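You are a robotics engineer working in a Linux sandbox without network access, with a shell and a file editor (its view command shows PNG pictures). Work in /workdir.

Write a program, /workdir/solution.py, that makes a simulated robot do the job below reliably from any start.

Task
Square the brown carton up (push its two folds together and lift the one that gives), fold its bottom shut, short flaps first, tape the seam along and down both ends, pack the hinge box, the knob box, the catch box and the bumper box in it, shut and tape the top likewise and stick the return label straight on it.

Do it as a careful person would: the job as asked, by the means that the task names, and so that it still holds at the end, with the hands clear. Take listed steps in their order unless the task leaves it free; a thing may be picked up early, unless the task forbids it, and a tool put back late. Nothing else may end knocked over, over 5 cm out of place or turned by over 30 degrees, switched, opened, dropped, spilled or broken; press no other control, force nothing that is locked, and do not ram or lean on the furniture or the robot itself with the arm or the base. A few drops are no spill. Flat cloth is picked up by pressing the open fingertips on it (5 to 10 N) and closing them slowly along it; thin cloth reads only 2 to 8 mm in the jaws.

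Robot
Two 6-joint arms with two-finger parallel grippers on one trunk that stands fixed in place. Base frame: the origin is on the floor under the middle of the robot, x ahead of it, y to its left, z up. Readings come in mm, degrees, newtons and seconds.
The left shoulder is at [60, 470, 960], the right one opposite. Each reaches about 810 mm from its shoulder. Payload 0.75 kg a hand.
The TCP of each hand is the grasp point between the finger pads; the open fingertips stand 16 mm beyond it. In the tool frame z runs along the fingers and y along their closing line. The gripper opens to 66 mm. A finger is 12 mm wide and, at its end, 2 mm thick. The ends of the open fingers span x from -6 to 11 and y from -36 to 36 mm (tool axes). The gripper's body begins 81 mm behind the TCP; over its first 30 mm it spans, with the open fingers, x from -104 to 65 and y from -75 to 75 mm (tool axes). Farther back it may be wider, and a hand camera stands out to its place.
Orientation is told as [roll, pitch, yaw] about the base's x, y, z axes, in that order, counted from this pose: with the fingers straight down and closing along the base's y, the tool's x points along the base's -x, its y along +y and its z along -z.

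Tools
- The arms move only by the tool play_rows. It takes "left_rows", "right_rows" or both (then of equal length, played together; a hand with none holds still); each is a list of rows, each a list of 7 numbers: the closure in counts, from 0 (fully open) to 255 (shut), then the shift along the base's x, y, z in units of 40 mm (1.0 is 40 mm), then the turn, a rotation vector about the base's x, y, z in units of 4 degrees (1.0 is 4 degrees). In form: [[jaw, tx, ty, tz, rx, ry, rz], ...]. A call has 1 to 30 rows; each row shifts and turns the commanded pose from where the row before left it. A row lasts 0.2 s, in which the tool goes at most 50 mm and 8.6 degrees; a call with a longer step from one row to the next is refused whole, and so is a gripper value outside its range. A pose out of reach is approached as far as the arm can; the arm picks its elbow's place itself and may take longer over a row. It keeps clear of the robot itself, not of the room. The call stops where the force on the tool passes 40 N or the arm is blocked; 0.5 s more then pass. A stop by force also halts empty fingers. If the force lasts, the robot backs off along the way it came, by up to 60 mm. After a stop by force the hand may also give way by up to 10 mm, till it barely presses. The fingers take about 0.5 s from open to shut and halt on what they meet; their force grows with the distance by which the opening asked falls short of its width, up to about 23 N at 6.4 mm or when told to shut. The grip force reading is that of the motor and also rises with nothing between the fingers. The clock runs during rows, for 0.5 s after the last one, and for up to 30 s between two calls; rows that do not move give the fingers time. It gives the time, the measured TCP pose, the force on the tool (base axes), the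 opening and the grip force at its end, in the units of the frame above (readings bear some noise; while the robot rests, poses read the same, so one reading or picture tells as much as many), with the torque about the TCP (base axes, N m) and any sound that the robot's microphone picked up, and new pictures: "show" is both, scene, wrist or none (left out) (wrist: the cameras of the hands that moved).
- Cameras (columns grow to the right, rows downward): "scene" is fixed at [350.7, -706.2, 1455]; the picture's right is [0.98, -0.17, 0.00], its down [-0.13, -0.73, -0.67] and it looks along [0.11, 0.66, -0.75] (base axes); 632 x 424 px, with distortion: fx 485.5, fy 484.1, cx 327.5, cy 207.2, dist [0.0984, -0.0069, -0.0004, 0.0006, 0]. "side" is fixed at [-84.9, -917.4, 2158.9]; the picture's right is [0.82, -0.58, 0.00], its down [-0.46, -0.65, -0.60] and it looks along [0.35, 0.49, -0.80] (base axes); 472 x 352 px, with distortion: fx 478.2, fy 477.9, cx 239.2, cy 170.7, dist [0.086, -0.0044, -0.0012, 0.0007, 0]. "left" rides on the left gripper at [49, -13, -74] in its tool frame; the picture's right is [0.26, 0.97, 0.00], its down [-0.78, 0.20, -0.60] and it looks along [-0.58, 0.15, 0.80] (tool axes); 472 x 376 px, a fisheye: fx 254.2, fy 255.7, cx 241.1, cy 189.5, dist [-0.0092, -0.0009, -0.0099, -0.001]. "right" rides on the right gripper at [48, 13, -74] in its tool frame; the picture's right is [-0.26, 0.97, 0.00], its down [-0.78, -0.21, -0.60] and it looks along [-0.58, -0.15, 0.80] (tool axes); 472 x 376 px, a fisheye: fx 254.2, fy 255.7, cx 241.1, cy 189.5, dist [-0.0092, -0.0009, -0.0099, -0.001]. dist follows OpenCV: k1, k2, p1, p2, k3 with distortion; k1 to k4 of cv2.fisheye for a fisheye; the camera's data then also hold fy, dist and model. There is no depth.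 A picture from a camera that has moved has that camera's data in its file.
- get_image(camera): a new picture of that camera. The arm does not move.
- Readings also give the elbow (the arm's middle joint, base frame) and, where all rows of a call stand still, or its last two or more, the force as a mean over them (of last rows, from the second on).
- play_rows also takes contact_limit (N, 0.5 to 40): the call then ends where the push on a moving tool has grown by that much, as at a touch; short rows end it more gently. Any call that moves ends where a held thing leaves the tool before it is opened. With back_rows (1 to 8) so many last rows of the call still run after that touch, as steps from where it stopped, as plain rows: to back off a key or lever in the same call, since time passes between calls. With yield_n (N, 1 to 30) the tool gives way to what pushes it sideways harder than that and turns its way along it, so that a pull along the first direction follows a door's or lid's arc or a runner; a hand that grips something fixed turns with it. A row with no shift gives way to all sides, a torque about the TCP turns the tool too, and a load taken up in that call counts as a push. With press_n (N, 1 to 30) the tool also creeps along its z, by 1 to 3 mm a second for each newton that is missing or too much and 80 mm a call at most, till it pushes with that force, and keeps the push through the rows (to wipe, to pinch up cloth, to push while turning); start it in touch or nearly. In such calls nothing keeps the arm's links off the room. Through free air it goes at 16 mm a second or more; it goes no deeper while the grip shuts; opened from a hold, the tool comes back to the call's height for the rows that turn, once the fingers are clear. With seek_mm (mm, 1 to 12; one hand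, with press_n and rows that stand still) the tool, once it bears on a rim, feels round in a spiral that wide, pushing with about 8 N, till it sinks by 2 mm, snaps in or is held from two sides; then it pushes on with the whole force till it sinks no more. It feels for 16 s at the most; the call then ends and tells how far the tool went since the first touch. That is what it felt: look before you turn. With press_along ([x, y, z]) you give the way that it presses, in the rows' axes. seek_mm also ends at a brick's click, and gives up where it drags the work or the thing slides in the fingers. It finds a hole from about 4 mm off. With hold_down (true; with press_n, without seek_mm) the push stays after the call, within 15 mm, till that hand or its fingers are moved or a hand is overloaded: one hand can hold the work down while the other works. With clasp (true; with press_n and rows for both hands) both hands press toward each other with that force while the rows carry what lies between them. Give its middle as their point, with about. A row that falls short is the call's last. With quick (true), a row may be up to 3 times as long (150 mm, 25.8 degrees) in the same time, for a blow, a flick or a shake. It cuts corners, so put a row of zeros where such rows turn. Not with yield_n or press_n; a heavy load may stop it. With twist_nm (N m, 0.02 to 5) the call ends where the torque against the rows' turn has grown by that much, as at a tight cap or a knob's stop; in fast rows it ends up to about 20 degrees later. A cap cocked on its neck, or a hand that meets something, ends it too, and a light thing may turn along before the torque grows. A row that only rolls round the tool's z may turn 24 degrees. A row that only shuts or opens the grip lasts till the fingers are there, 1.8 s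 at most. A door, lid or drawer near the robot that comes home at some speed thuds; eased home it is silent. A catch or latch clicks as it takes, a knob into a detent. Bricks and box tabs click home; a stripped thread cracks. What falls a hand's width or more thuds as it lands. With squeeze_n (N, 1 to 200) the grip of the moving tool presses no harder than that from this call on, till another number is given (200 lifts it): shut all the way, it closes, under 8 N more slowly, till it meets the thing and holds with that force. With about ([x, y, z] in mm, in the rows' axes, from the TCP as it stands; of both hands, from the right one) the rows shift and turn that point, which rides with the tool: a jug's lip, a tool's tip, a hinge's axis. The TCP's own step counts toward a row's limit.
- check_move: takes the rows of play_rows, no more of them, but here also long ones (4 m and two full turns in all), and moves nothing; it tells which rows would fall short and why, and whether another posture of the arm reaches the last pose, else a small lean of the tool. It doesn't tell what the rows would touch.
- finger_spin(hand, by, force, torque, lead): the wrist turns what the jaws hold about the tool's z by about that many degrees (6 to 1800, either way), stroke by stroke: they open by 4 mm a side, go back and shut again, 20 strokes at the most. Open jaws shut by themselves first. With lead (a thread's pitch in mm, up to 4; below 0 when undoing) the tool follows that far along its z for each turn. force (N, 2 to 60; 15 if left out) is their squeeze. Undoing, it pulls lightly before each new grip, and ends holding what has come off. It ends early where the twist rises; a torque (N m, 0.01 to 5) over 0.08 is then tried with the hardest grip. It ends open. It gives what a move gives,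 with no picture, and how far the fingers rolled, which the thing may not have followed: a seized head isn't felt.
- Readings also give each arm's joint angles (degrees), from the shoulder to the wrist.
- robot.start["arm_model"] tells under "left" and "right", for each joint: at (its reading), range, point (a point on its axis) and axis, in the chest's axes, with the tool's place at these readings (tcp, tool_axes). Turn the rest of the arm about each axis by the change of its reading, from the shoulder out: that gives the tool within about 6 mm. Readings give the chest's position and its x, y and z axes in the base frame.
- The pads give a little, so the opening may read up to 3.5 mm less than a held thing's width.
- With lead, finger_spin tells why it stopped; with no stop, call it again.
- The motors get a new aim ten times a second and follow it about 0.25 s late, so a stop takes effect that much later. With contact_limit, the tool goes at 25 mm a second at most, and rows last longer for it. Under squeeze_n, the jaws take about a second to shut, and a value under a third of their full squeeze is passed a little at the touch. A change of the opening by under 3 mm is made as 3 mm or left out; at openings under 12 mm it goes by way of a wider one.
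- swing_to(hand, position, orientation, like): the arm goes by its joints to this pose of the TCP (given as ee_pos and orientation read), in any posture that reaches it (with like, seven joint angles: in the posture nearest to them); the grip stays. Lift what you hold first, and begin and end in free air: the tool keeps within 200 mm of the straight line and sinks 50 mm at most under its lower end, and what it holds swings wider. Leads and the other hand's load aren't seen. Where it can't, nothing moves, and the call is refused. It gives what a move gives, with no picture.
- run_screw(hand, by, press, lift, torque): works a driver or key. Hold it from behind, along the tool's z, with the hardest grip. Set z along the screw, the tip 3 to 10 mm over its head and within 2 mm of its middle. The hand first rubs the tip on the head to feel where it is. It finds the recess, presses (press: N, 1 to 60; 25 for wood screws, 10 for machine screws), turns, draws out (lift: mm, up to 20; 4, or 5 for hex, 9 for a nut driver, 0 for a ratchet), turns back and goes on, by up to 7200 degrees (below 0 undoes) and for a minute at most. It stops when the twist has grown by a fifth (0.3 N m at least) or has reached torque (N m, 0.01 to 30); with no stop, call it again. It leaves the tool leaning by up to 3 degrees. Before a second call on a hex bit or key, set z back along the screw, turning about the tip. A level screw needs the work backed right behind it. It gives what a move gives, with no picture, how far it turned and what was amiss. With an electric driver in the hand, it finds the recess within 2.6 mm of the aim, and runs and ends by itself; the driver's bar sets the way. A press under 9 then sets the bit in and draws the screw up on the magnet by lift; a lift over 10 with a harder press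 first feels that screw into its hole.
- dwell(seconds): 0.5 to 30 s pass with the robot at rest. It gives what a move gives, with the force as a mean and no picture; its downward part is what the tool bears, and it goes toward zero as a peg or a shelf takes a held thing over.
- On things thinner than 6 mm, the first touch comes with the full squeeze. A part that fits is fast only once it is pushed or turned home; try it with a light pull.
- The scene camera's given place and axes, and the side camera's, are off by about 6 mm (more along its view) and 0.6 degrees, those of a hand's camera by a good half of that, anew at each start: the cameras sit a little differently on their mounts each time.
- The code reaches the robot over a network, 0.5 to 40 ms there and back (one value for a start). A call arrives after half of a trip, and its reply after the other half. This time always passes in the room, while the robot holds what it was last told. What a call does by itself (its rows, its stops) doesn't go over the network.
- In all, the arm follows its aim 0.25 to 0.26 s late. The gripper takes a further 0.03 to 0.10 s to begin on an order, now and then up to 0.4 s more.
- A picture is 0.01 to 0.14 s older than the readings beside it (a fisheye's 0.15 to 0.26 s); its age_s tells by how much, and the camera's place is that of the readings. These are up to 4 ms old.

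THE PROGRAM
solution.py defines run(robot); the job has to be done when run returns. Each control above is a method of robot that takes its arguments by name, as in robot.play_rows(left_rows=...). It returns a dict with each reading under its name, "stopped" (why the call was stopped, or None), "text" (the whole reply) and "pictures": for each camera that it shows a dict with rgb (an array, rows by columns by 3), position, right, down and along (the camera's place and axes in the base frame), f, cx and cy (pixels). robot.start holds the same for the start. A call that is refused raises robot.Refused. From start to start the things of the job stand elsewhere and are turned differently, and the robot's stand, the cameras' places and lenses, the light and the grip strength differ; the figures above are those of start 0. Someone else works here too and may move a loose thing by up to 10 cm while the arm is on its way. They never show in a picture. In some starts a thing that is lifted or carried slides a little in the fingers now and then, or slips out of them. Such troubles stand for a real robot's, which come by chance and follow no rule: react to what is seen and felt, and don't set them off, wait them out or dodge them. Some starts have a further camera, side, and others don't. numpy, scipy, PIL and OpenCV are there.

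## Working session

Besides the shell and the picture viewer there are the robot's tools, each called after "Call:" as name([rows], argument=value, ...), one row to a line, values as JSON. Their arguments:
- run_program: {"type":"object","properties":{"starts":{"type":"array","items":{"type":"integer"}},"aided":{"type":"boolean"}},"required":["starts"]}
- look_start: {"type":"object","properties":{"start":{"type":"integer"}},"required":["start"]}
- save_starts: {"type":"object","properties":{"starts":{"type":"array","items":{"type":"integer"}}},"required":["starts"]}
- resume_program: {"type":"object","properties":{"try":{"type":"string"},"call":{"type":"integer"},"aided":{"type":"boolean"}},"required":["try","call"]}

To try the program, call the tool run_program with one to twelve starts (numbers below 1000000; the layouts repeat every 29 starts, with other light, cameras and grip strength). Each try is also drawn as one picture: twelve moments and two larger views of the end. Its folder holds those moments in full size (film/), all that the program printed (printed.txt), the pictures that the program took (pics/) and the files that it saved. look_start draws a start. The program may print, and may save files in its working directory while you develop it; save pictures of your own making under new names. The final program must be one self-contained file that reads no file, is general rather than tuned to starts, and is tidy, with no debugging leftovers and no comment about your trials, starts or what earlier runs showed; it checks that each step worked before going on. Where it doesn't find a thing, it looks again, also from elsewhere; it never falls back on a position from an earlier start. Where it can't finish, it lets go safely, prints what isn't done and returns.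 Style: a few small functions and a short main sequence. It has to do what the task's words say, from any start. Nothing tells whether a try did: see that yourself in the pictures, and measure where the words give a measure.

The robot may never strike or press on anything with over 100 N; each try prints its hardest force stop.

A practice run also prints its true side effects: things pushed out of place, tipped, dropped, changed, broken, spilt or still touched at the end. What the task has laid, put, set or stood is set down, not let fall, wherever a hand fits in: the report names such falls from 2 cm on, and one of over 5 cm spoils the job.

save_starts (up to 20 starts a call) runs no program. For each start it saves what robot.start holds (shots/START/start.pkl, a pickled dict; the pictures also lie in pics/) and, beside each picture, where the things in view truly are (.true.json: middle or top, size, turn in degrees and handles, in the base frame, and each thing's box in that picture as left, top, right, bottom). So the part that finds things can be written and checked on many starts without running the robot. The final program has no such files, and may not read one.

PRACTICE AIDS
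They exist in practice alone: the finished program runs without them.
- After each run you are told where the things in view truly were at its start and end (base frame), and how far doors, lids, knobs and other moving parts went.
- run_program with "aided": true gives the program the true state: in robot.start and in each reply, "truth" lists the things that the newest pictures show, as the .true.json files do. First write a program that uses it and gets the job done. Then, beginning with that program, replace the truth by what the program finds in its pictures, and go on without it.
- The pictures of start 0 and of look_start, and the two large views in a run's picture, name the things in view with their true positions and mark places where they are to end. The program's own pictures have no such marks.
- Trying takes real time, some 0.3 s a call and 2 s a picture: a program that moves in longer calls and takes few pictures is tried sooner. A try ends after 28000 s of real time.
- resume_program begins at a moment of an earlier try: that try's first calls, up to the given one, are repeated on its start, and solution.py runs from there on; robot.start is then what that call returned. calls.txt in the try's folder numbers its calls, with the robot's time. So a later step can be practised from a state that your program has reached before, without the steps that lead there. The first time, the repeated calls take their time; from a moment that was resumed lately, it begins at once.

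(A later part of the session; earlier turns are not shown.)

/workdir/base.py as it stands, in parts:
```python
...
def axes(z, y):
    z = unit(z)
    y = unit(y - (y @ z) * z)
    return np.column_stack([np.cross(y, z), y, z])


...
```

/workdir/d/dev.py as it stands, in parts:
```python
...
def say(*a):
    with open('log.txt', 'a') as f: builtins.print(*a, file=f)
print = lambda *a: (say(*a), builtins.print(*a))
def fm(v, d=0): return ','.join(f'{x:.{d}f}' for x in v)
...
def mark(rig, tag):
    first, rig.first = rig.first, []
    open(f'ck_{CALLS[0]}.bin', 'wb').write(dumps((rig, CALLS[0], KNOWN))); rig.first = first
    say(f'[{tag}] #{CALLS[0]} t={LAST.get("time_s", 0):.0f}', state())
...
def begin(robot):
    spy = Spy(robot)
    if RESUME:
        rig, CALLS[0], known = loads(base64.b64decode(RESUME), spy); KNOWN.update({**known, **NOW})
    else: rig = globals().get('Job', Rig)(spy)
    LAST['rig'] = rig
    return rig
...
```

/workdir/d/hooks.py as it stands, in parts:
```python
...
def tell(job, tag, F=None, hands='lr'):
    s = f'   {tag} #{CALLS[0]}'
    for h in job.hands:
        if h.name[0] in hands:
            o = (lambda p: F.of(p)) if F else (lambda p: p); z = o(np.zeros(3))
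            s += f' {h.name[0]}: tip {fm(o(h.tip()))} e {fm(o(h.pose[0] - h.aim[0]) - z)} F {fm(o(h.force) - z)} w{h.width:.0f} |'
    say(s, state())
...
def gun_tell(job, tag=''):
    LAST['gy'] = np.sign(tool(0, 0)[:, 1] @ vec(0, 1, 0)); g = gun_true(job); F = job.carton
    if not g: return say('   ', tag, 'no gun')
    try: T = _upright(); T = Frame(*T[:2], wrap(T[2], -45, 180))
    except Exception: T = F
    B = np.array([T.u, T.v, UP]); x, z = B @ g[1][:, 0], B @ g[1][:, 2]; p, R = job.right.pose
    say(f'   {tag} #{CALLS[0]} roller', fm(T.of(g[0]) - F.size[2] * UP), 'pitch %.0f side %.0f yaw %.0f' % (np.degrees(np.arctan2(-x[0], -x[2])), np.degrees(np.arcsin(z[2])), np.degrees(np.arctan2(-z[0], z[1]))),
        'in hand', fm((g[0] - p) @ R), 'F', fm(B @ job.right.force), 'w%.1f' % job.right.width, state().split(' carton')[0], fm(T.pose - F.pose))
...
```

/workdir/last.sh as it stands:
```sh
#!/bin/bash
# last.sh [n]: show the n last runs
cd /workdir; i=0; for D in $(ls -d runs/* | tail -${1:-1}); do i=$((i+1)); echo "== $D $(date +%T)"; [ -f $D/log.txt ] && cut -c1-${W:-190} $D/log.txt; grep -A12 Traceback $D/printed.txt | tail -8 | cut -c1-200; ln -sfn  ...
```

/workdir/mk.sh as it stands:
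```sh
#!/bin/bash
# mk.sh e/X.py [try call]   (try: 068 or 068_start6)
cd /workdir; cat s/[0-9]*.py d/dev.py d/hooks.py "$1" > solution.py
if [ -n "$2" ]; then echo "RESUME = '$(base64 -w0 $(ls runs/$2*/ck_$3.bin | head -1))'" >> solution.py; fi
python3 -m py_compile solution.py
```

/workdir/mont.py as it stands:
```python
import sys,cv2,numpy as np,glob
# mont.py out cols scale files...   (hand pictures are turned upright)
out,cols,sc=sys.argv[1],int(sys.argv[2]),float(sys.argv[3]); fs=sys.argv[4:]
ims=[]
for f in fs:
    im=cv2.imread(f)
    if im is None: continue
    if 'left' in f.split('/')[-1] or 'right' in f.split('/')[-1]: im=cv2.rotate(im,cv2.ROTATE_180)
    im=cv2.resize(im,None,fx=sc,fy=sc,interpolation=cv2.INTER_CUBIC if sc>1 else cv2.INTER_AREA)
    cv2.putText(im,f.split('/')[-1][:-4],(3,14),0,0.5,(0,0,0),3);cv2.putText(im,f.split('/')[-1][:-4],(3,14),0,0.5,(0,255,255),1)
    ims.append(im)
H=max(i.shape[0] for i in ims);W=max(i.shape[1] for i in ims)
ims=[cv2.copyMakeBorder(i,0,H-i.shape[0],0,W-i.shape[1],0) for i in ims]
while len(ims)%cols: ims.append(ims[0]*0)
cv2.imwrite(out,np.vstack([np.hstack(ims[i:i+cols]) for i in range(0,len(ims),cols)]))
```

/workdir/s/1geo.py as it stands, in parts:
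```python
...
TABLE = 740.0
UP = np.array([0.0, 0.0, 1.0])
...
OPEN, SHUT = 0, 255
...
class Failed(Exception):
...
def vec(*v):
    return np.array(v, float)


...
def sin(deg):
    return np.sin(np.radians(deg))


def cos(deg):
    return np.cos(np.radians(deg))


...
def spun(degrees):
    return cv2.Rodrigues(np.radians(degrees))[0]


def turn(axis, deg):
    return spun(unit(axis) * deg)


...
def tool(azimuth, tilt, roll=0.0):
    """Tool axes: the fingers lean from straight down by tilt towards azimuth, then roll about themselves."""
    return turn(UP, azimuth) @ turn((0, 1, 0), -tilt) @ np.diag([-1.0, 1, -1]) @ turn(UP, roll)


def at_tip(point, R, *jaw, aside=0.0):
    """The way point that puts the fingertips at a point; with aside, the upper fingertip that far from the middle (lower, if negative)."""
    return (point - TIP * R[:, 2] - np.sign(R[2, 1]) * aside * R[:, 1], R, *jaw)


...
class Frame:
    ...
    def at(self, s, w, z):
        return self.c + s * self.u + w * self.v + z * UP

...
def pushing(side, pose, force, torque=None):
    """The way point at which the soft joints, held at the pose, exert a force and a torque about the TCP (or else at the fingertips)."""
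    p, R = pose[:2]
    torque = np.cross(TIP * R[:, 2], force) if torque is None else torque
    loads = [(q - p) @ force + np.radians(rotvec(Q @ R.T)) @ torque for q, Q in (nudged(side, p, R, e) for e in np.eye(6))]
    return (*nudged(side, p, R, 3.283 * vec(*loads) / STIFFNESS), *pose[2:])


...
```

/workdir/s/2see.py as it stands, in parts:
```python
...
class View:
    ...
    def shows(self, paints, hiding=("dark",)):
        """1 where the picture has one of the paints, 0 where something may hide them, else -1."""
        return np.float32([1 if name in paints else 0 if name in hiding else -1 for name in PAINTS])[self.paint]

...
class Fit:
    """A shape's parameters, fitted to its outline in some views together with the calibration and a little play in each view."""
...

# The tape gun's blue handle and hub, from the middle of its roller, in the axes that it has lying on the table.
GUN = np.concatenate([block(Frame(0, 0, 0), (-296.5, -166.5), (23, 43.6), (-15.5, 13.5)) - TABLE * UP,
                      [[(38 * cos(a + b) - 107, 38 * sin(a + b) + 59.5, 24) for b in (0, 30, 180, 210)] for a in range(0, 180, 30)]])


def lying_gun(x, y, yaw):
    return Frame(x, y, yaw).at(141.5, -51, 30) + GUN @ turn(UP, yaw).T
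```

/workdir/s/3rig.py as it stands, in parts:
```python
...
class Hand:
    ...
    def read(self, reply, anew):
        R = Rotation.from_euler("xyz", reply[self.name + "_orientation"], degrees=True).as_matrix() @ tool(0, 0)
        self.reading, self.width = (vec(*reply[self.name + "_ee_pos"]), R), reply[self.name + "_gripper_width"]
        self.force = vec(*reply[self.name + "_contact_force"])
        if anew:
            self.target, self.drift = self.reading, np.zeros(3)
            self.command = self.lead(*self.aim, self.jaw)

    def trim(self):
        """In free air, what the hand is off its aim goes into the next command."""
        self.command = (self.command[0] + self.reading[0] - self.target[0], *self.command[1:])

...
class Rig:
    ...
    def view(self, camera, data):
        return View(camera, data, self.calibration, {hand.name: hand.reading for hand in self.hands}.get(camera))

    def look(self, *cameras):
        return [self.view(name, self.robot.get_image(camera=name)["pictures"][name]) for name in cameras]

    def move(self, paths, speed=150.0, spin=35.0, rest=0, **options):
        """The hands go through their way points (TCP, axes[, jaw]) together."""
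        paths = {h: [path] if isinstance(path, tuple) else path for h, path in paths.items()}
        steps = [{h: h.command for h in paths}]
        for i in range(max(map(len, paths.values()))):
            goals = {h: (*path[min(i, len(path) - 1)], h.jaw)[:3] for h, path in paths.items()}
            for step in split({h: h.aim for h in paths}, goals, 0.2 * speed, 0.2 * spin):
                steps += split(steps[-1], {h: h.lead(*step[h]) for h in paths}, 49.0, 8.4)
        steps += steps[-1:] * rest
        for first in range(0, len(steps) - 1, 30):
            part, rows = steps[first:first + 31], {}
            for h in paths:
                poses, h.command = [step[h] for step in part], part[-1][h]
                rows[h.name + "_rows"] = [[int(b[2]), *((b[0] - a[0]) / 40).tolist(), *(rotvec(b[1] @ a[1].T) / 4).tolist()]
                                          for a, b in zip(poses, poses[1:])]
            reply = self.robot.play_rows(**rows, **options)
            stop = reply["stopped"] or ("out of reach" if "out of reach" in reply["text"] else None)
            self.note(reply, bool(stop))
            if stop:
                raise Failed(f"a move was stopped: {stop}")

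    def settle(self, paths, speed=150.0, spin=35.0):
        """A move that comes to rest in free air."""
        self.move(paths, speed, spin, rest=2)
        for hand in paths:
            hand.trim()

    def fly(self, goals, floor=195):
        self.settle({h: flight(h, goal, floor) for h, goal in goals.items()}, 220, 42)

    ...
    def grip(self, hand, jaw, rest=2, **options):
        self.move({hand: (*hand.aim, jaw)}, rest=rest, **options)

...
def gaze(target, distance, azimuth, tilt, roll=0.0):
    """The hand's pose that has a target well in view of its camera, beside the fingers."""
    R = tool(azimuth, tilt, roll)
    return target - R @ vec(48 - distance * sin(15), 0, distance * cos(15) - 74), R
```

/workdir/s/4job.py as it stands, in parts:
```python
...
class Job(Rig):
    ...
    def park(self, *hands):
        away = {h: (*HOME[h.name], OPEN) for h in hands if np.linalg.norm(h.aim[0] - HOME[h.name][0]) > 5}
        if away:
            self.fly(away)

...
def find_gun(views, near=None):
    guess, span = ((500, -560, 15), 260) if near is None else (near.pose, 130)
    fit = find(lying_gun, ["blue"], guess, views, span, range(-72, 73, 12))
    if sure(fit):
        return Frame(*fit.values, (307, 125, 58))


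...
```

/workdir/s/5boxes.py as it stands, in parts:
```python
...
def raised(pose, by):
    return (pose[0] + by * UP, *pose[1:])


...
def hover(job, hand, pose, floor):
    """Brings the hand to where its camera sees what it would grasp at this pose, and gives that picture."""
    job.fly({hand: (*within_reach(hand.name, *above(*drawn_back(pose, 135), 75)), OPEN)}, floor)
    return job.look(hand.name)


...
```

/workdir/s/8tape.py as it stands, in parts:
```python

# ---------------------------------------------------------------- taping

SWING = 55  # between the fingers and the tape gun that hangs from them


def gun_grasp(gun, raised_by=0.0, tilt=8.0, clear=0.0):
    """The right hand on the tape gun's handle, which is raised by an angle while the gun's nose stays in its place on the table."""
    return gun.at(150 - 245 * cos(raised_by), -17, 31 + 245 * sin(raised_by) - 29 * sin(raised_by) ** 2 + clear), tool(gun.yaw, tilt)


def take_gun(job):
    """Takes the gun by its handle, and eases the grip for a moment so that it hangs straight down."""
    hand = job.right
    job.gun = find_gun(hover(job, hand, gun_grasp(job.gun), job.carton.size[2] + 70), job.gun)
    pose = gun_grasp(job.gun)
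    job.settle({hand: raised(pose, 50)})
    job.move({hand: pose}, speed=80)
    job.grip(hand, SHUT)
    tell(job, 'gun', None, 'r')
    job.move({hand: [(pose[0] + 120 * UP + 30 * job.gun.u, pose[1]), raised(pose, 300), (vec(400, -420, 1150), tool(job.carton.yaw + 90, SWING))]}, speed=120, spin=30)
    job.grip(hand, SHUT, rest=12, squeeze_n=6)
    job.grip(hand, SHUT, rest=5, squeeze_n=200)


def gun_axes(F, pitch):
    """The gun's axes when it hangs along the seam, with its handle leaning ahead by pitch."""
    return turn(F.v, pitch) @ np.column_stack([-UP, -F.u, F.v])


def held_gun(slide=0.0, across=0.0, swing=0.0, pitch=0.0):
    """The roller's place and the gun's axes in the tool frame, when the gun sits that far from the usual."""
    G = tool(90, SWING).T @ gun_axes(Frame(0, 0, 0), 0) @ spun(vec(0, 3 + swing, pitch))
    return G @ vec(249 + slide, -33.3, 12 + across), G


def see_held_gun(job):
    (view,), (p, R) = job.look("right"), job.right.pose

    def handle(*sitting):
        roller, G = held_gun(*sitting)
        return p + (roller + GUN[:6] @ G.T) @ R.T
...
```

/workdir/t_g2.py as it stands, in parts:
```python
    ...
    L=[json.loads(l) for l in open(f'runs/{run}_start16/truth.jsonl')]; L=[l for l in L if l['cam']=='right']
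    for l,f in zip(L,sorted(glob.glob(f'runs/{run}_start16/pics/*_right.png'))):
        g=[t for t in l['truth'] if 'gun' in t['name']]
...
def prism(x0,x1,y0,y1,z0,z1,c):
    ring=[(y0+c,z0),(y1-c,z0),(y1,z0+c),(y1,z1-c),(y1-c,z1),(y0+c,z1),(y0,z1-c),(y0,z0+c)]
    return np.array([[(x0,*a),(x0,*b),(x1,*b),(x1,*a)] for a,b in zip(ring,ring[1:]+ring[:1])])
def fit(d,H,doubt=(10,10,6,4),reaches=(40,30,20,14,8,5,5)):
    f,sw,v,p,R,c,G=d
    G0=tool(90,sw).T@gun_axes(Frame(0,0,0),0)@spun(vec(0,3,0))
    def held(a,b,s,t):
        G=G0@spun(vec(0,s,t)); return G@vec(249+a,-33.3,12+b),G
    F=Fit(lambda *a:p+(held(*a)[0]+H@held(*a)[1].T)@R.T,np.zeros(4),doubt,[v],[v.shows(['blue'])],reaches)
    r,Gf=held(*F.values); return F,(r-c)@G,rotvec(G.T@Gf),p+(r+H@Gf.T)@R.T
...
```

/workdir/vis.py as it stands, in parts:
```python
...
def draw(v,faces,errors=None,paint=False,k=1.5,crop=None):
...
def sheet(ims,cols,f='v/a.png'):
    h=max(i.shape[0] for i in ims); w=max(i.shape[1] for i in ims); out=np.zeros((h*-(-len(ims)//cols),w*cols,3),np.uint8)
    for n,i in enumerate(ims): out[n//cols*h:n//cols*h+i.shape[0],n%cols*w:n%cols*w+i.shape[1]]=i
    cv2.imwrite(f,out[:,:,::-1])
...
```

```bash
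cd /workdir; sed -i "s#sorted(glob.glob(f'runs/{run}_start16/pics/\*_right.png'))#sorted(glob.glob(f'runs/{run}_start16/pics/*_right.png'))[-len(L):]#" t_g2.py; cat > t_g3.py <<'E'
from t_g2 import *
D=D[0:15:2]+D[15::2]
for name,H,doubt in (('block',GUN[:6],(10,10,6,4)),('c4',prism(-296.5,-166.5,22.3,44.3,-15,15,4),(10,10,6,4)),('c4 wide',prism(-296.5,-166.5,22.3,44.3,-15,15,4),(20,20,15,8)),('c5',prism(-296.5,-166.5,22.3,44.3,-15,15,5.5),(20,20,15,8)),('c3',prism(-296.5,-166.5,22.3,44.3,-15,15,2.5),(20,20,15,8)),('c4 21',prism(-296.5,-166.5,22.8,43.8,-15,15,3),(20,20,15,8))):
    o=[fit(d,H,doubt,(50,40,30,20,14,8,8,5,5)) for d in D]; E=np.array([x[1] for x in o])
    print(name,'share %.2f'%np.mean([x[0].share for x in o]),E.mean(0),E.std(0),E[:,2].round())
sheet([draw(D[i][2],o[i][3],k=1) for i in (0,3,8,12)],4)
E
python3 t_g3.py
```

```text
block share 0.87 [ 0.   2.3 -1.9] [1.4 3.2 6.2] [  2.   0.   3.  -2.  -3.  -0.  -0.  -3.  -2.  -5. -20.  -3.  -8. -11.  -2.  -1.   1.   7.   8.   7.  -9.]
c4 share 0.90 [-0.6  2.5 -5.3] [1.6 3.3 8.8] [  0.   3.   3.  -3.  -1.  -2.  -3.  -1. -19. -19. -25. -15. -12. -15.  -6.  -5.  -0.   7.   8.  -1.  -5.]
c4 wide share 0.93 [ 0.5  2.2 -0.4] [1.2 3.6 6.1] [ -0.  -2.   3.  -3.  -4.  -2.  -5.  -1.  -3.   0.  -2.   1. -13. -11.   0.   1.   6.  10.  11.  10.  -5.]
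c5 share 0.93 [ 1.4  2.1 -2.1] [1.4 3.6 5.4] [  1.  -3.   0.  -4.  -5.  -4.  -6.  -2.  -1. -11.  -3.  -3.  -9. -13.   0.   1.   2.   7.   8.   7.  -5.]
c3 share 0.91 [-0.2  2.   2.7] [1.1 3.6 5.6] [ 1.  3.  5. -1. -5. -4. -2.  2.  5. -5.  3.  2. -3. -1. -0.  2. 13. 12. 14. 13.  2.]
c4 21 share 0.91 [ 1.6  2.2 -2.1] [1.2 3.6 6.1] [  3.  -3.  -1.  -3.  -8.  -4.  -9.  -8.  -9.  -8.   1.  -2. -11. -10.   2.   2.   6.   6.   7.   9.  -5.]
```

View /workdir/v/a.png

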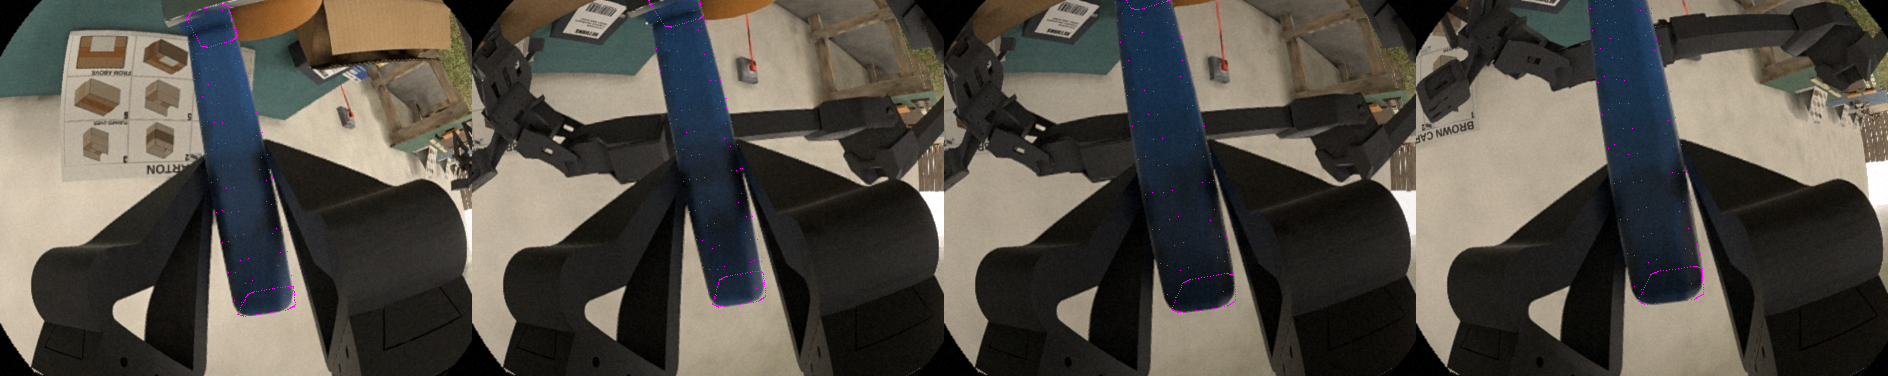

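```bash
cd /workdir; python3 - <<'E'
p='s/2see.py'; t=open(p).read()
a=t.index("# The tape gun's blue handle"); b=t.index('def lying_gun')
t=t[:a]+'''# The tape gun's blue handle and hub, from the middle of its roller, in the axes that it has lying on the table.
SECTION = [(25.8, -15), (40.8, -15), (44.3, -11.5), (44.3, 11.5), (40.8, 15), (25.8, 15), (22.3, 11.5), (22.3, -11.5)]
HANDLE = np.array([[(x0, *a), (x0, *b), (x1, *b), (x1, *a)] for a, b in zip(SECTION, SECTION[1:] + SECTION[:1])
                   for x0, x1 in ((-296.5, -240), (-240, -166.5))])
HUB = np.array([[(38 * cos(a + b) - 107, 38 * sin(a + b) + 59.5, 24) for b in (0, 30, 180, 210)] for a in range(0, 180, 30)])


'''+t[b:]
t=t.replace("+ GUN @ turn(UP, yaw).T","+ np.vstack([HANDLE, HUB]) @ turn(UP, yaw).T")
open(p,'w').write(t)

p='s/3rig.py'; t=open(p).read()
t=t.replace('''        """The hands go through their way points (TCP, axes[, jaw]) together."""
''','''        """The hands go through their way points (TCP, axes[, jaw]) together. Gives the sounds heard meanwhile."""
''').replace("        steps = [{h: h.command for h in paths}]\n","        steps, heard = [{h: h.command for h in paths}], \"\"\n")
t=t.replace('''                raise Failed(f"a move was stopped: {stop}")
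''','''                raise Failed(f"a move was stopped: {stop}")
            heard += reply.get("heard") or ""
        return heard
''')
open(p,'w').write(t)

open('s/8tape.py','w').write('''

# ---------------------------------------------------------------- taping

def gun_grasp(gun, raised_by=0.0, tilt=8.0, clear=0.0):
    """The right hand on the tape gun's handle, which is raised by an angle while the gun's nose stays in its place on the table."""
    return gun.at(150 - 243 * cos(raised_by), -17, 33 + 243 * sin(raised_by) - 29 * sin(raised_by) ** 2 + clear), tool(gun.yaw, tilt)


def gun_axes(F, pitch):
    """The gun's axes when it hangs along the seam, with its handle leaning ahead by pitch."""
    return turn(F.v, pitch) @ np.column_stack([-UP, -F.u, F.v])


def swung(held, by):
    """The roller's place and the gun's axes in the tool frame, after the gun has turned between the fingers."""
    return tuple(turn((0, 1, 0), by) @ part for part in held)


def see_held_gun(job, held):
    """How the gun sits in the fingers now."""
    (view,), (p, R) = job.look("right"), job.right.pose

    def shifted(slide, across, swing, pitch):
        G = held[1] @ spun(vec(0, swing, pitch))
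        return G @ (held[0] @ held[1] + (slide, 0, across)), G
    fit = Fit(lambda *by: p + (shifted(*by)[0] + HANDLE @ shifted(*by)[1].T) @ R.T, np.zeros(4), (15, 15, 8, 6),
              [view], [view.shows(["blue"])], (50, 40, 30, 20, 14, 8, 8, 5, 5))
    say('   held', fm(fit.values, 1), '%.2f/%d' % (fit.share, fit.agreed), fm(shifted(*fit.values)[0]))
    return shifted(*fit.values)


def take_gun(job):
    """Takes the gun by its handle, and eases the grip for a moment so that it hangs straight down. Gives how it is held."""
    hand, F = job.right, job.carton
    job.gun = find_gun(hover(job, hand, gun_grasp(job.gun), F.size[2] + 70), job.gun)
    pose, R = gun_grasp(job.gun), tool(F.yaw + 90, 35)
    job.settle({hand: raised(pose, 50)})
    job.move({hand: pose}, speed=80)
    job.grip(hand, SHUT)
    job.move({hand: [(pose[0] + 120 * UP + 30 * job.gun.u, pose[1]), raised(pose, 300), (vec(380, -420, 1140), R)]}, speed=120, spin=30)
    job.grip(hand, SHUT, rest=12, squeeze_n=6)
    job.grip(hand, SHUT, rest=5, squeeze_n=200)
    G = R.T @ gun_axes(F, 0)
    return see_held_gun(job, (G @ (247, -33.3, 8), G))


def rolling(F, held, s, z, pitch, ahead=0.0, down=0.0, w=0.0):
    """The right hand's way point that has the roller at s and z from the middle of the carton's top, and presses it ahead and down."""
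    G, roller, force = gun_axes(F, pitch), F.at(s, w, F.size[2] + z), ahead * F.u - down * UP
    R = G @ held[1].T
    p = roller - R @ held[0]
    torque = np.cross(roller - p, force) + np.cross(G @ (125, 22, 0), 3.5 * UP)
    return pushing("right", (p, turn(F.v, 0.004 * torque @ F.v) @ R), force + 3.5 * UP, torque)


def bracing(F, s, w, z, jaw, force=0.0, twist=45):
    return pushing("left", at_tip(F.at(s, w, F.size[2] + z), tool(F.yaw - twist, 50), jaw), -force * UP)
''')
E
cat > e/b1.py <<'E'
def run(robot):
    job = begin(robot); job.park(job.left); held = take_gun(job); L, R = job.hands; F = job.carton
    gun_tell(job)
    def go(*ws, speed=45, rest=1, **k):
        h = job.move({R: [rolling(F, held, *w) for w in ws]}, speed=speed, spin=25, rest=rest, **k); job.look('right'); gun_tell(job, str(ws[-1])); return h
    job.fly({L: bracing(F, 60, 0, 70, OPEN, 0, 30)}, F.size[2] + 60)
    job.move({L: [bracing(F, 60, 0, 30, OPEN, 3, 35), bracing(F, 60, 0, 5, OPEN, 12)]}, speed=60, rest=1); tell(job, 'braced', F, 'l')
    go((-60, 10, 0, 0, 0, -190), (-165, 0, -5, 0, 0, -130), (-165, -30, -10), (-145, -58, -12), speed=130, rest=2); R.trim()
    job.held = held = see_held_gun(job, held); mark(job, 'hover')
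    for f in (3, 4, 5, 6, 7, 8):
        if 'rip' in go((-126, -60, -12, f), (-126, -50, -12, f)): break
    f += 1
    go((-126, -30, -12, f)); go((-126, -10, -12, f))
    go((-126, -6, -10, 0.5)); see_held_gun(job, held); go((-126, 10, -5, 0.5), (-114, 17, 0, 0))
    go((-106, 15, 6, 0, 9)); go((-70, 15, 6, 0.5, 10)); held = see_held_gun(job, held)
    job.move({L: [bracing(F, 60, 0, 22, OPEN), bracing(F, 40, 70, 25, SHUT, 0, 55), bracing(F, 0, 58, 20, SHUT, 0, 55)]}, speed=80)
    job.move({L: bracing(F, 0, 58, 5, SHUT, 13, 55)}, speed=50, rest=1); tell(job, 'aside', F, 'l')
    for s in (-20, 30, 80):
        held = swung(held, 7); go((s, 15, 8, 0.5, 10), speed=60)
    job.held = held = see_held_gun(job, held); mark(job, 'along')
    go((110, 15, 12, 0.5, 8), (122, 12, 15, 0.5, 3), (136, 5, 20)); go((140, -5, 50), (138, -15, 88))
    go((126, -15, 88, -6)); go((126, -58, 88, -6)); job.look('scene')
    go((140, -56, 87), (160, -35, 60), (190, 30, 20)); job.look('scene')
    job.move({L: bracing(F, 0, 58, 30, SHUT, 0, 55)}); job.fly({L: (*gaze(F.at(-113, 0, 150), 300, -50, 45), OPEN)}, 220); job.look('left')
E
./mk.sh e/b1.py 080 152
```

```text
(no output)
```

Call:
resume_program(try="080_start16", call=152, aided=true)

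```text
start 16: the program ran to its end; ended at 414 s after 59 calls; force stops 0; side effects: return gun is still touched; picture: runs/084_start16/film.png
truly, at the start (base frame, mm): brown carton middle [363.0, -314.0, 742.0], turned -68.0 degrees; hinge box middle [572.0, -130.0, 755.0], turned 54.0 degrees; brown carton inside top [322.0, -331.0, 818.0], turned -68.0 degrees; knob box middle [420.0, -51.0, 760.0], turned 133.0 degrees; catch box middle [406.0, 128.0, 754.0], turned -17.0 degrees; bumper box middle [292.0, -99.0, 752.0], turned 52.0 degrees; return label middle [530.0, 22.0, 815.0], turned -102.0 degrees; brown carton left wall middle [350.0, -282.0, 748.0], turned to 2.0 degrees (shut 90.0, open 0.0); brown carton left bottom flap middle [271.0, -314.0, 748.0], turned to 0.0 degrees (shut 90.0, open 0.0); brown carton front bottom flap middle [281.0, -348.0, 742.0], turned to 0.0 degrees (shut 90.0, open 0.0); brown carton back wall middle [420.0, -453.0, 751.0], turned to 178.0 degrees (shut 90.0, open 0.0); brown carton left top flap middle [428.0, -249.0, 748.0], turned to 0.0 degrees (shut 90.0, open 0.0); brown carton front top flap middle [445.0, -280.0, 742.0], turned to 0.0 degrees (shut 90.0, open 0.0); brown carton back bottom flap middle [338.0, -487.0, 751.0], turned to 0.0 degrees (shut 90.0, open 0.0); brown carton back top flap middle [503.0, -419.0, 751.0], turned to 0.0 degrees (shut 90.0, open 0.0); brown carton right wall middle [434.0, -486.0, 744.0], turned to 2.0 degrees (shut 90.0, open 0.0)
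truly, at the end (base frame, mm): brown carton middle [316.0, -179.0, 866.0], turned -44.0 degrees; hinge box middle [557.0, 192.0, 755.0], turned 90.0 degrees; brown carton inside top [370.0, -124.0, 911.0], turned -44.0 degrees; knob box middle [377.0, 191.0, 760.0], turned 90.0 degrees; catch box middle [287.0, 197.0, 754.0], turned 89.0 degrees; bumper box middle [468.0, 209.0, 752.0], turned -90.0 degrees; return label middle [530.0, 22.0, 815.0], turned -102.0 degrees; blue tape gun middle [521.0, -249.0, 1104.0], turned 96.0 degrees; brown carton left wall middle [292.0, -47.0, 866.0], turned to 87.6 degrees (shut 90.0, open 0.0); brown carton left bottom flap middle [318.0, -75.0, 910.0], turned to 94.8 degrees (shut 90.0, open 0.0); brown carton left top flap middle [292.0, -47.0, 782.0], turned to -0.0 degrees (shut 90.0, open 0.0); brown carton back bottom flap middle [401.0, -100.0, 917.0], turned to 90.4 degrees (shut 90.0, open 0.0); brown carton front bottom flap middle [343.0, -151.0, 917.0], turned to 90.2 degrees (shut 90.0, open 0.0); brown carton back wall middle [428.0, -73.0, 866.0], turned to 92.4 degrees (shut 90.0, open 0.0); brown carton right bottom flap middle [426.0, -176.0, 910.0], turned to 95.4 degrees (shut 90.0, open 0.0); brown carton right wall middle [452.0, -204.0, 866.0], turned to 87.6 degrees (shut 90.0, open 0.0)
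truly, parts that move: brown carton left wall turns from 90 (shut) to 0 (open) degrees: 2 at the start, 2 to 87.9 on the way, 87.6 at the end; brown carton left bottom flap turns from 90 (shut) to 0 (open) degrees: 0 at the start, 0 to 94.8 on the way, 94.8 at the end; brown carton front bottom flap turns from 90 (shut) to 0 (open) degrees: 0 at the start, 0 to 90.5 on the way, 90.2 at the end; brown carton back wall turns from 90 (shut) to 0 (open) degrees: 178 at the start, 92.1 to 178 on the way, 92.4 at the end; brown carton left top flap turns from 90 (shut) to 0 (open) degrees: 0 at the start, 0 to 0 on the way, -0 at the end; brown carton front top flap turns from 90 (shut) to 0 (open) degrees: 0 at the start, 0 to 1.4 on the way, 1.4 at the end; brown carton back bottom flap turns from 90 (shut) to 0 (open) degrees: 0 at the start, 0 to 90.5 on the way, 90.4 at the end; brown carton back top flap turns from 90 (shut) to 0 (open) degrees: 0 at the start, 0 to 1.3 on the way, 1.3 at the end
```

```bash
cd /workdir; W=125 ./last.sh; python3 mont.py v/a.png 3 1 $(ls P/*scene.png | tail -2) $(ls P/*left.png | tail -1)
```

```text
== runs/084_start16 00:12:44
  #155_1 gun  413,-706,6 err 11,2,1 0.98/96 
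   held 1.1,3.5,2.9,-0.1 0.87/97 143,-34,203
[take_gun] #162 t=345  Kbf=53 fbf=53 lbf=95 lw=88 rbf=95 carton:315,-179,866 y-44 t90 inside:368,-125,911 y-44
    #162 roller 249,-211,-29 pitch -1 side -3 yaw -0 in hand 146,-33,202 F -0,1,-7 w21.8  Kbf=53 fbf=53 lbf=95 lw=88 rbf=95 -
   braced #164 l: tip 62,4,185 e 9,-0,41 F -5,1,17 w66 |  Kbf=90 fbf=90 lbf=95 rbf=95 rw=88 carton:315,-179,866 y-44 t90 insi
   (-145, -58, -12) #166 roller -135,6,-58 pitch -13 side 0 yaw 0 in hand 141,-39,201 F -6,8,-1 w21.8  Kbf=90 fbf=90 lbf=95 r
   held 0.3,-1.2,0.1,-0.0 0.83/95 145,-34,202
[hover] #167 t=358  Kbf=90 fbf=90 lbf=95 rbf=95 rw=88 carton:315,-179,866 y-44 t90 inside:369,-124,911 y-44
   (-126, -50, -12, 3) #169 roller -121,9,-40 pitch -11 side 1 yaw -1 in hand 144,-24,204 F -3,-0,-8 w21.9  Kbf=90 fbf=90 lbf
  #170 go:1 {'heard': 'rip'}
   (-126, -50, -12, 4) #171 roller -121,14,-38 pitch -10 side 2 yaw -1 in hand 141,-12,206 F -0,-7,-9 w22.8  Kbf=90 fbf=90 lb
   (-126, -30, -12, 5) #173 roller -121,14,-19 pitch -10 side 2 yaw -2 in hand 140,-11,207 F 0,-6,-9 w22.8  Kbf=90 fbf=90 lbf
   (-126, -10, -12, 5) #175 roller -109,19,10 pitch -12 side 3 yaw 0 in hand 141,-12,207 F -1,-5,-4 w22.8  Kbf=90 fbf=90 lbf=
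   (-126, -6, -10, 0.5) #177 roller -117,20,6 pitch -10 side 3 yaw -0 in hand 135,-33,209 F -6,7,0 w21.8  Kbf=90 fbf=90 lbf=9
   held 1.6,2.1,-1.4,2.1 0.77/61 140,-25,209
   (-114, 17, 0, 0) #180 roller -114,19,25 pitch 2 side 3 yaw -1 in hand 136,-31,209 F -4,9,0 w21.8  Kbf=90 fbf=90 lbf=95 rbf
   (-106, 15, 6, 0, 9) #182 roller -115,4,8 pitch 9 side 0 yaw -3 in hand 136,-31,209 F -4,7,1 w21.8  Kbf=90 fbf=90 lbf=95 rb
  #183 go:1 {'heard': 'snap, rip'}
   (-70, 15, 6, 0.5, 10) #184 roller -73,6,14 pitch 8 side 1 yaw -1 in hand 137,-27,208 F -2,6,5 w21.8  Kbf=90 fbf=90 lbf=95 
   held 0.6,3.5,1.1,3.2 0.79/60 147,-20,203
   aside #187 l: tip -0,60,185 e 9,-2,38 F 0,-0,20 w0 |  Kbf=90 fbf=90 lbf=95 lw=88 rbf=95 carton:315,-179,866 y-44 t90 insid
  #188 go:1 {'heard': 'rip'}
   (-20, 15, 8, 0.5, 10) #189 roller -2,32,15 pitch 5 side 8 yaw -1 in hand 140,-32,206 F -1,5,5 w21.8  Kbf=90 fbf=90 lbf=95 
  #190 go:1 {'heard': 'snap'}
   (30, 15, 8, 0.5, 10) #191 roller 48,57,17 pitch 5 side 14 yaw -2 in hand 141,-31,205 F 0,5,3 w21.8  Kbf=90 fbf=90 lbf=95 l
   (80, 15, 8, 0.5, 10) #193 roller 99,81,18 pitch 5 side 20 yaw -2 in hand 142,-31,204 F 1,6,-0 w21.8  Kbf=90 fbf=90 lbf=95 
   held -5.8,6.4,-9.1,-1.2 0.79/83 177,-26,169
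[along] #194 t=383  Kbf=90 fbf=90 lbf=95 lw=88 rbf=95 carton:315,-179,866 y-44 t90 inside:369,-124,911 y-44
   (136, 5, 20) #196 roller 141,50,16 pitch 19 side 13 yaw -6 in hand 145,-32,203 F -5,-4,-7 w21.8  Kbf=90 fbf=90 lbf=95 lw=8
   (138, -15, 88) #199 roller 143,51,-9 pitch 86 side 0 yaw -14 in hand 146,-34,202 F -9,-5,-2 w21.8  Kbf=90 fbf=90 lbf=95 lw
   (126, -15, 88, -6) #201 roller 131,57,-11 pitch 87 side -2 yaw -17 in hand 135,-42,208 F 16,5,-8 w21.9  Kbf=90 fbf=90 lbf=
   (126, -58, 88, -6) #203 roller 133,70,-54 pitch 85 side -3 yaw -20 in hand 122,-50,214 F -5,-5,-2 w22.4  Kbf=90 fbf=90 lbf
   (190, 30, 20) #207 roller 200,50,39 pitch 17 side 13 yaw -4 in hand 145,-40,200 F 2,2,-7 w21.8  Kbf=90 fbf=90 lbf=95 lw=88
```

View /workdir/v/a.png

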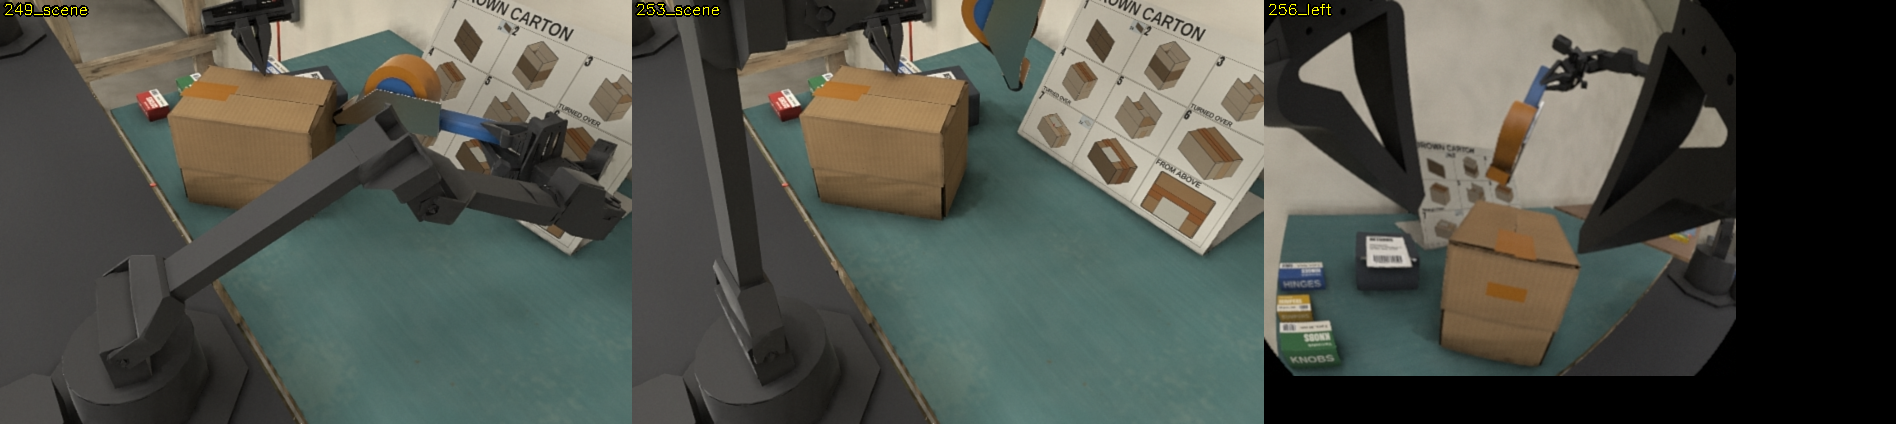

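```bash
cd /workdir; python3 - <<'E'
p='s/8tape.py'; t=open(p).read()
a=t.index('def swung('); b=t.index('def see_held_gun')
t=t[:a]+t[b:]
t=t.replace("tool(F.yaw + 90, 35)","tool(F.yaw + 90, 48)").replace("(247, -33.3, 8)","(247, -33.3, 10)")
open(p,'w').write(t)
E
cat > e/b1.py <<'E'
def run(robot):
    job = begin(robot); job.park(job.left); held = take_gun(job); L, R = job.hands; F = job.carton
    gun_tell(job)
    def go(*ws, speed=45, rest=1, **k):
        h = job.move({R: [rolling(F, held, *w) for w in ws]}, speed=speed, spin=25, rest=rest, **k); job.look('right'); gun_tell(job, fm(ws[-1], 1)); return h
    def risen(z, pitch):
        G = gun_axes(F, pitch); return R.pose[0][2] + (G @ held[1].T @ held[0])[2] - TABLE - F.size[2] - z
    job.fly({L: bracing(F, 60, 0, 70, OPEN, 0, 30)}, F.size[2] + 60)
    job.move({L: [bracing(F, 60, 0, 30, OPEN, 3, 35), bracing(F, 60, 0, 5, OPEN, 12)]}, speed=60, rest=1); tell(job, 'braced', F, 'l')
    go((-60, 10, 0, 0, 0, -190), (-165, 0, -5, 0, 0, -130), (-165, -30, -10), (-145, -64, -12), speed=130, rest=2); R.trim()
    job.held = held = see_held_gun(job, held); mark(job, 'hover')
    for f in (6, 8, 10):
        if 'rip' in go((-126, -66, -12, 1), (-126, -66, -12, f), (-126, -50, -12, f)): break
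    f += 1.5
    go((-126, -35, -12, f)); up = risen(-35, -12); say('up', up); go((-126, -8 - up, -12, f)); say('up', risen(-8, -12))
    go((-126, -6, -10, 0.5)); go((-124, 12, -5, 0.5), (-106, 20, 2, 0))
    go((-102, 15, 5, 0.5, 9)); go((-70, 15, 6, 0.5, 10))
    job.move({L: [bracing(F, 60, 0, 22, OPEN), bracing(F, 40, 70, 25, SHUT, 0, 55), bracing(F, 0, 58, 20, SHUT, 0, 55)]}, speed=80)
    job.move({L: bracing(F, 0, 58, 5, SHUT, 13, 55)}, speed=50, rest=1); tell(job, 'aside', F, 'l')
    go((90, 15, 10, 0.5, 10), speed=60)
    go((112, 15, 12, 0.5, 9), (124, 12, 15, 0.5, 3), (138, 5, 20)); go((142, -5, 50), (140, -15, 88), rest=2); see_held_gun(job, held); say('up', risen(-15, 88))
    go((126, -15, 88, -7)); go((126, -58, 88, -7)); job.look('scene')
    go((140, -56, 87), (160, -35, 60), (190, 30, 20)); job.look('scene')
    job.move({L: bracing(F, 0, 58, 30, SHUT, 0, 55)}); job.fly({L: (*gaze(F.at(-113, 0, 150), 300, -50, 45), OPEN)}, 220); job.look('left'); mark(job, 'taped')
E
./mk.sh e/b1.py 080 152
```

```text
(no output)
```

Call:
resume_program(try="080_start16", call=152, aided=true)

```text
start 16: the program ran to its end; ended at 412 s after 51 calls; force stops 0; side effects: return gun is still touched; picture: runs/085_start16/film.png
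truly, at the start (base frame, mm): brown carton middle [363.0, -314.0, 742.0], turned -68.0 degrees; hinge box middle [572.0, -130.0, 755.0], turned 54.0 degrees; brown carton inside top [322.0, -331.0, 818.0], turned -68.0 degrees; knob box middle [420.0, -51.0, 760.0], turned 133.0 degrees; catch box middle [406.0, 128.0, 754.0], turned -17.0 degrees; bumper box middle [292.0, -99.0, 752.0], turned 52.0 degrees; return label middle [530.0, 22.0, 815.0], turned -102.0 degrees; brown carton left wall middle [350.0, -282.0, 748.0], turned to 2.0 degrees (shut 90.0, open 0.0); brown carton left bottom flap middle [271.0, -314.0, 748.0], turned to 0.0 degrees (shut 90.0, open 0.0); brown carton front bottom flap middle [281.0, -348.0, 742.0], turned to 0.0 degrees (shut 90.0, open 0.0); brown carton back wall middle [420.0, -453.0, 751.0], turned to 178.0 degrees (shut 90.0, open 0.0); brown carton left top flap middle [428.0, -249.0, 748.0], turned to 0.0 degrees (shut 90.0, open 0.0); brown carton front top flap middle [445.0, -280.0, 742.0], turned to 0.0 degrees (shut 90.0, open 0.0); brown carton back bottom flap middle [338.0, -487.0, 751.0], turned to 0.0 degrees (shut 90.0, open 0.0); brown carton back top flap middle [503.0, -419.0, 751.0], turned to 0.0 degrees (shut 90.0, open 0.0); brown carton right wall middle [434.0, -486.0, 744.0], turned to 2.0 degrees (shut 90.0, open 0.0)
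truly, at the end (base frame, mm): brown carton middle [312.0, -175.0, 866.0], turned -45.0 degrees; hinge box middle [557.0, 192.0, 755.0], turned 90.0 degrees; brown carton inside top [366.0, -121.0, 911.0], turned -45.0 degrees; knob box middle [377.0, 191.0, 760.0], turned 90.0 degrees; catch box middle [287.0, 197.0, 754.0], turned 89.0 degrees; bumper box middle [468.0, 209.0, 752.0], turned -90.0 degrees; return label middle [530.0, 22.0, 815.0], turned -102.0 degrees; blue tape gun middle [508.0, -254.0, 1096.0], turned 128.0 degrees; brown carton left wall middle [290.0, -44.0, 866.0], turned to 87.5 degrees (shut 90.0, open 0.0); brown carton left bottom flap middle [315.0, -72.0, 910.0], turned to 94.8 degrees (shut 90.0, open 0.0); brown carton left top flap middle [290.0, -44.0, 782.0], turned to -0.0 degrees (shut 90.0, open 0.0); brown carton front bottom flap middle [339.0, -148.0, 917.0], turned to 90.4 degrees (shut 90.0, open 0.0); brown carton back bottom flap middle [398.0, -98.0, 917.0], turned to 90.4 degrees (shut 90.0, open 0.0); brown carton back wall middle [425.0, -71.0, 866.0], turned to 92.5 degrees (shut 90.0, open 0.0); brown carton right bottom flap middle [422.0, -175.0, 910.0], turned to 95.4 degrees (shut 90.0, open 0.0); brown carton right wall middle [447.0, -202.0, 866.0], turned to 87.5 degrees (shut 90.0, open 0.0)
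truly, parts that move: brown carton left wall turns from 90 (shut) to 0 (open) degrees: 2 at the start, 2 to 87.9 on the way, 87.5 at the end; brown carton left bottom flap turns from 90 (shut) to 0 (open) degrees: 0 at the start, 0 to 94.8 on the way, 94.8 at the end; brown carton front bottom flap turns from 90 (shut) to 0 (open) degrees: 0 at the start, 0 to 90.4 on the way, 90.4 at the end; brown carton back wall turns from 90 (shut) to 0 (open) degrees: 178 at the start, 92.1 to 178 on the way, 92.5 at the end; brown carton left top flap turns from 90 (shut) to 0 (open) degrees: 0 at the start, 0 to 0 on the way, -0 at the end; brown carton front top flap turns from 90 (shut) to 0 (open) degrees: 0 at the start, 0 to 1.4 on the way, 1.4 at the end; brown carton back bottom flap turns from 90 (shut) to 0 (open) degrees: 0 at the start, 0 to 90.5 on the way, 90.4 at the end; brown carton back top flap turns from 90 (shut) to 0 (open) degrees: 0 at the start, 0 to 1.6 on the way, 1.6 at the end
```

```bash
cd /workdir; W=118 ./last.sh; python3 mont.py v/a.png 3 1 $(ls P/*scene.png | tail -2) $(ls P/*left.png | tail -1)
```

```text
== runs/085_start16 00:17:04
  #155_1 gun  412,-706,6 err 10,2,1 0.95/94 
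   held -0.3,4.6,3.4,0.3 0.95/102 184,-32,166
[take_gun] #162 t=345  Kbf=53 fbf=53 lbf=95 lw=88 rbf=95 carton:315,-179,866 y-44 t90 inside:368,-125,911 y-44
    #162 roller 246,-209,-33 pitch -1 side -3 yaw 0 in hand 185,-32,168 F 4,1,-2 w21.8  Kbf=53 fbf=53 lbf=95 lw=88 rbf
   braced #164 l: tip 62,3,185 e 10,-1,41 F -6,-0,17 w66 |  Kbf=90 fbf=90 lbf=95 rbf=95 rw=88 carton:315,-179,866 y-44
   -145.0,-64.0,-12.0 #166 roller -133,9,-58 pitch -12 side 2 yaw -1 in hand 181,-39,167 F -2,2,-2 w21.8  Kbf=90 fbf=9
   held 0.4,-1.2,-0.4,-0.1 0.96/108 183,-33,166
[hover] #167 t=358  Kbf=90 fbf=90 lbf=95 rbf=95 rw=88 carton:315,-179,866 y-44 t90 inside:369,-124,911 y-44
  #168 go:1 {'heard': 'rip'}
   -126.0,-50.0,-12.0,6.0 #169 roller -121,10,-47 pitch -10 side 1 yaw -2 in hand 187,1,167 F -6,1,-8 w24.0  Kbf=90 fb
  #170 go:1 {'heard': 'rip'}
   -126.0,-35.0,-12.0,7.5 #171 roller -123,4,-32 pitch -8 side -1 yaw -3 in hand 192,14,161 F -2,-4,-6 w25.2  Kbf=90 f
up 7.019513612714945
  #172 go:1 {'heard': 'rip'}
   -126.0,-15.0,-12.0,7.5 #173 roller -123,2,-13 pitch -8 side -1 yaw -3 in hand 194,17,159 F -2,-3,-8 w25.7  Kbf=90 f
up 0.6682592079512233
   -126.0,-6.0,-10.0,0.5 #175 roller -122,4,-8 pitch -9 side -1 yaw -1 in hand 190,-29,165 F -6,7,-0 w21.8  Kbf=90 fbf
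   -106.0,20.0,2.0,0.0 #177 roller -107,1,17 pitch 3 side -1 yaw -1 in hand 192,-31,162 F -4,7,-0 w21.8  Kbf=90 fbf=90
  #178 go:1 {'heard': 'rip'}
   -102.0,15.0,5.0,0.5,9.0 #179 roller -106,-3,12 pitch 7 side -1 yaw -2 in hand 192,-30,164 F -2,5,9 w21.8  Kbf=90 fb
  #180 go:1 {'heard': 'rip'}
   -70.0,15.0,6.0,0.5,10.0 #181 roller -80,-5,14 pitch 8 side -1 yaw -2 in hand 191,-30,163 F -2,4,10 w21.8  Kbf=90 fb
   aside #183 l: tip 1,59,185 e 10,-3,38 F -0,-0,20 w0 |  Kbf=90 fbf=90 lbf=95 lw=88 rbf=95 carton:315,-179,866 y-44 t
  #184 go:1 {'heard': 'rip, rip, rip'}
   90.0,15.0,10.0,0.5,10.0 #185 roller 76,-0,13 pitch 12 side -0 yaw 0 in hand 192,-29,165 F -3,-4,6 w21.8  Kbf=90 fbf
  #186 go:1 {'heard': 'rip'}
   138.0,5.0,20.0 #187 roller 129,0,5 pitch 21 side 0 yaw -0 in hand 192,-31,164 F -4,-4,-7 w21.8  Kbf=90 fbf=90 lbf=9
   140.0,-15.0,88.0 #190 roller 130,5,-13 pitch 87 side 0 yaw -1 in hand 190,-37,167 F -9,-5,-2 w21.8  Kbf=90 fbf=90 l
   held 4.9,0.1,0.1,-1.5 0.86/93 187,-39,168
up 4.348768624670811
  #192 go:1 {'heard': 'rip'}
   126.0,-15.0,88.0,-7.0 #193 roller 126,3,-14 pitch 87 side -2 yaw -2 in hand 187,-46,168 F 18,5,-8 w22.1  Kbf=90 fbf
  #194 go:1 {'heard': 'rip'}
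   126.0,-58.0,88.0,-7.0 #195 roller 126,6,-48 pitch 88 side -2 yaw -3 in hand 185,-45,170 F 0,-5,0 w22.3  Kbf=90 Ktf=
  #198 go:1 {'heard': 'snap'}
   190.0,30.0,20.0 #199 roller 198,9,27 pitch 17 side 1 yaw -2 in hand 187,-47,167 F 0,1,-8 w22.3  Kbf=90 Ktf=2 fbf=90
[taped] #203 t=412  Kbf=90 fbf=90 lbf=95 lw=88 rbf=95 carton:312,-175,866 y-45 t90 inside:366,-121,911 y-45
```

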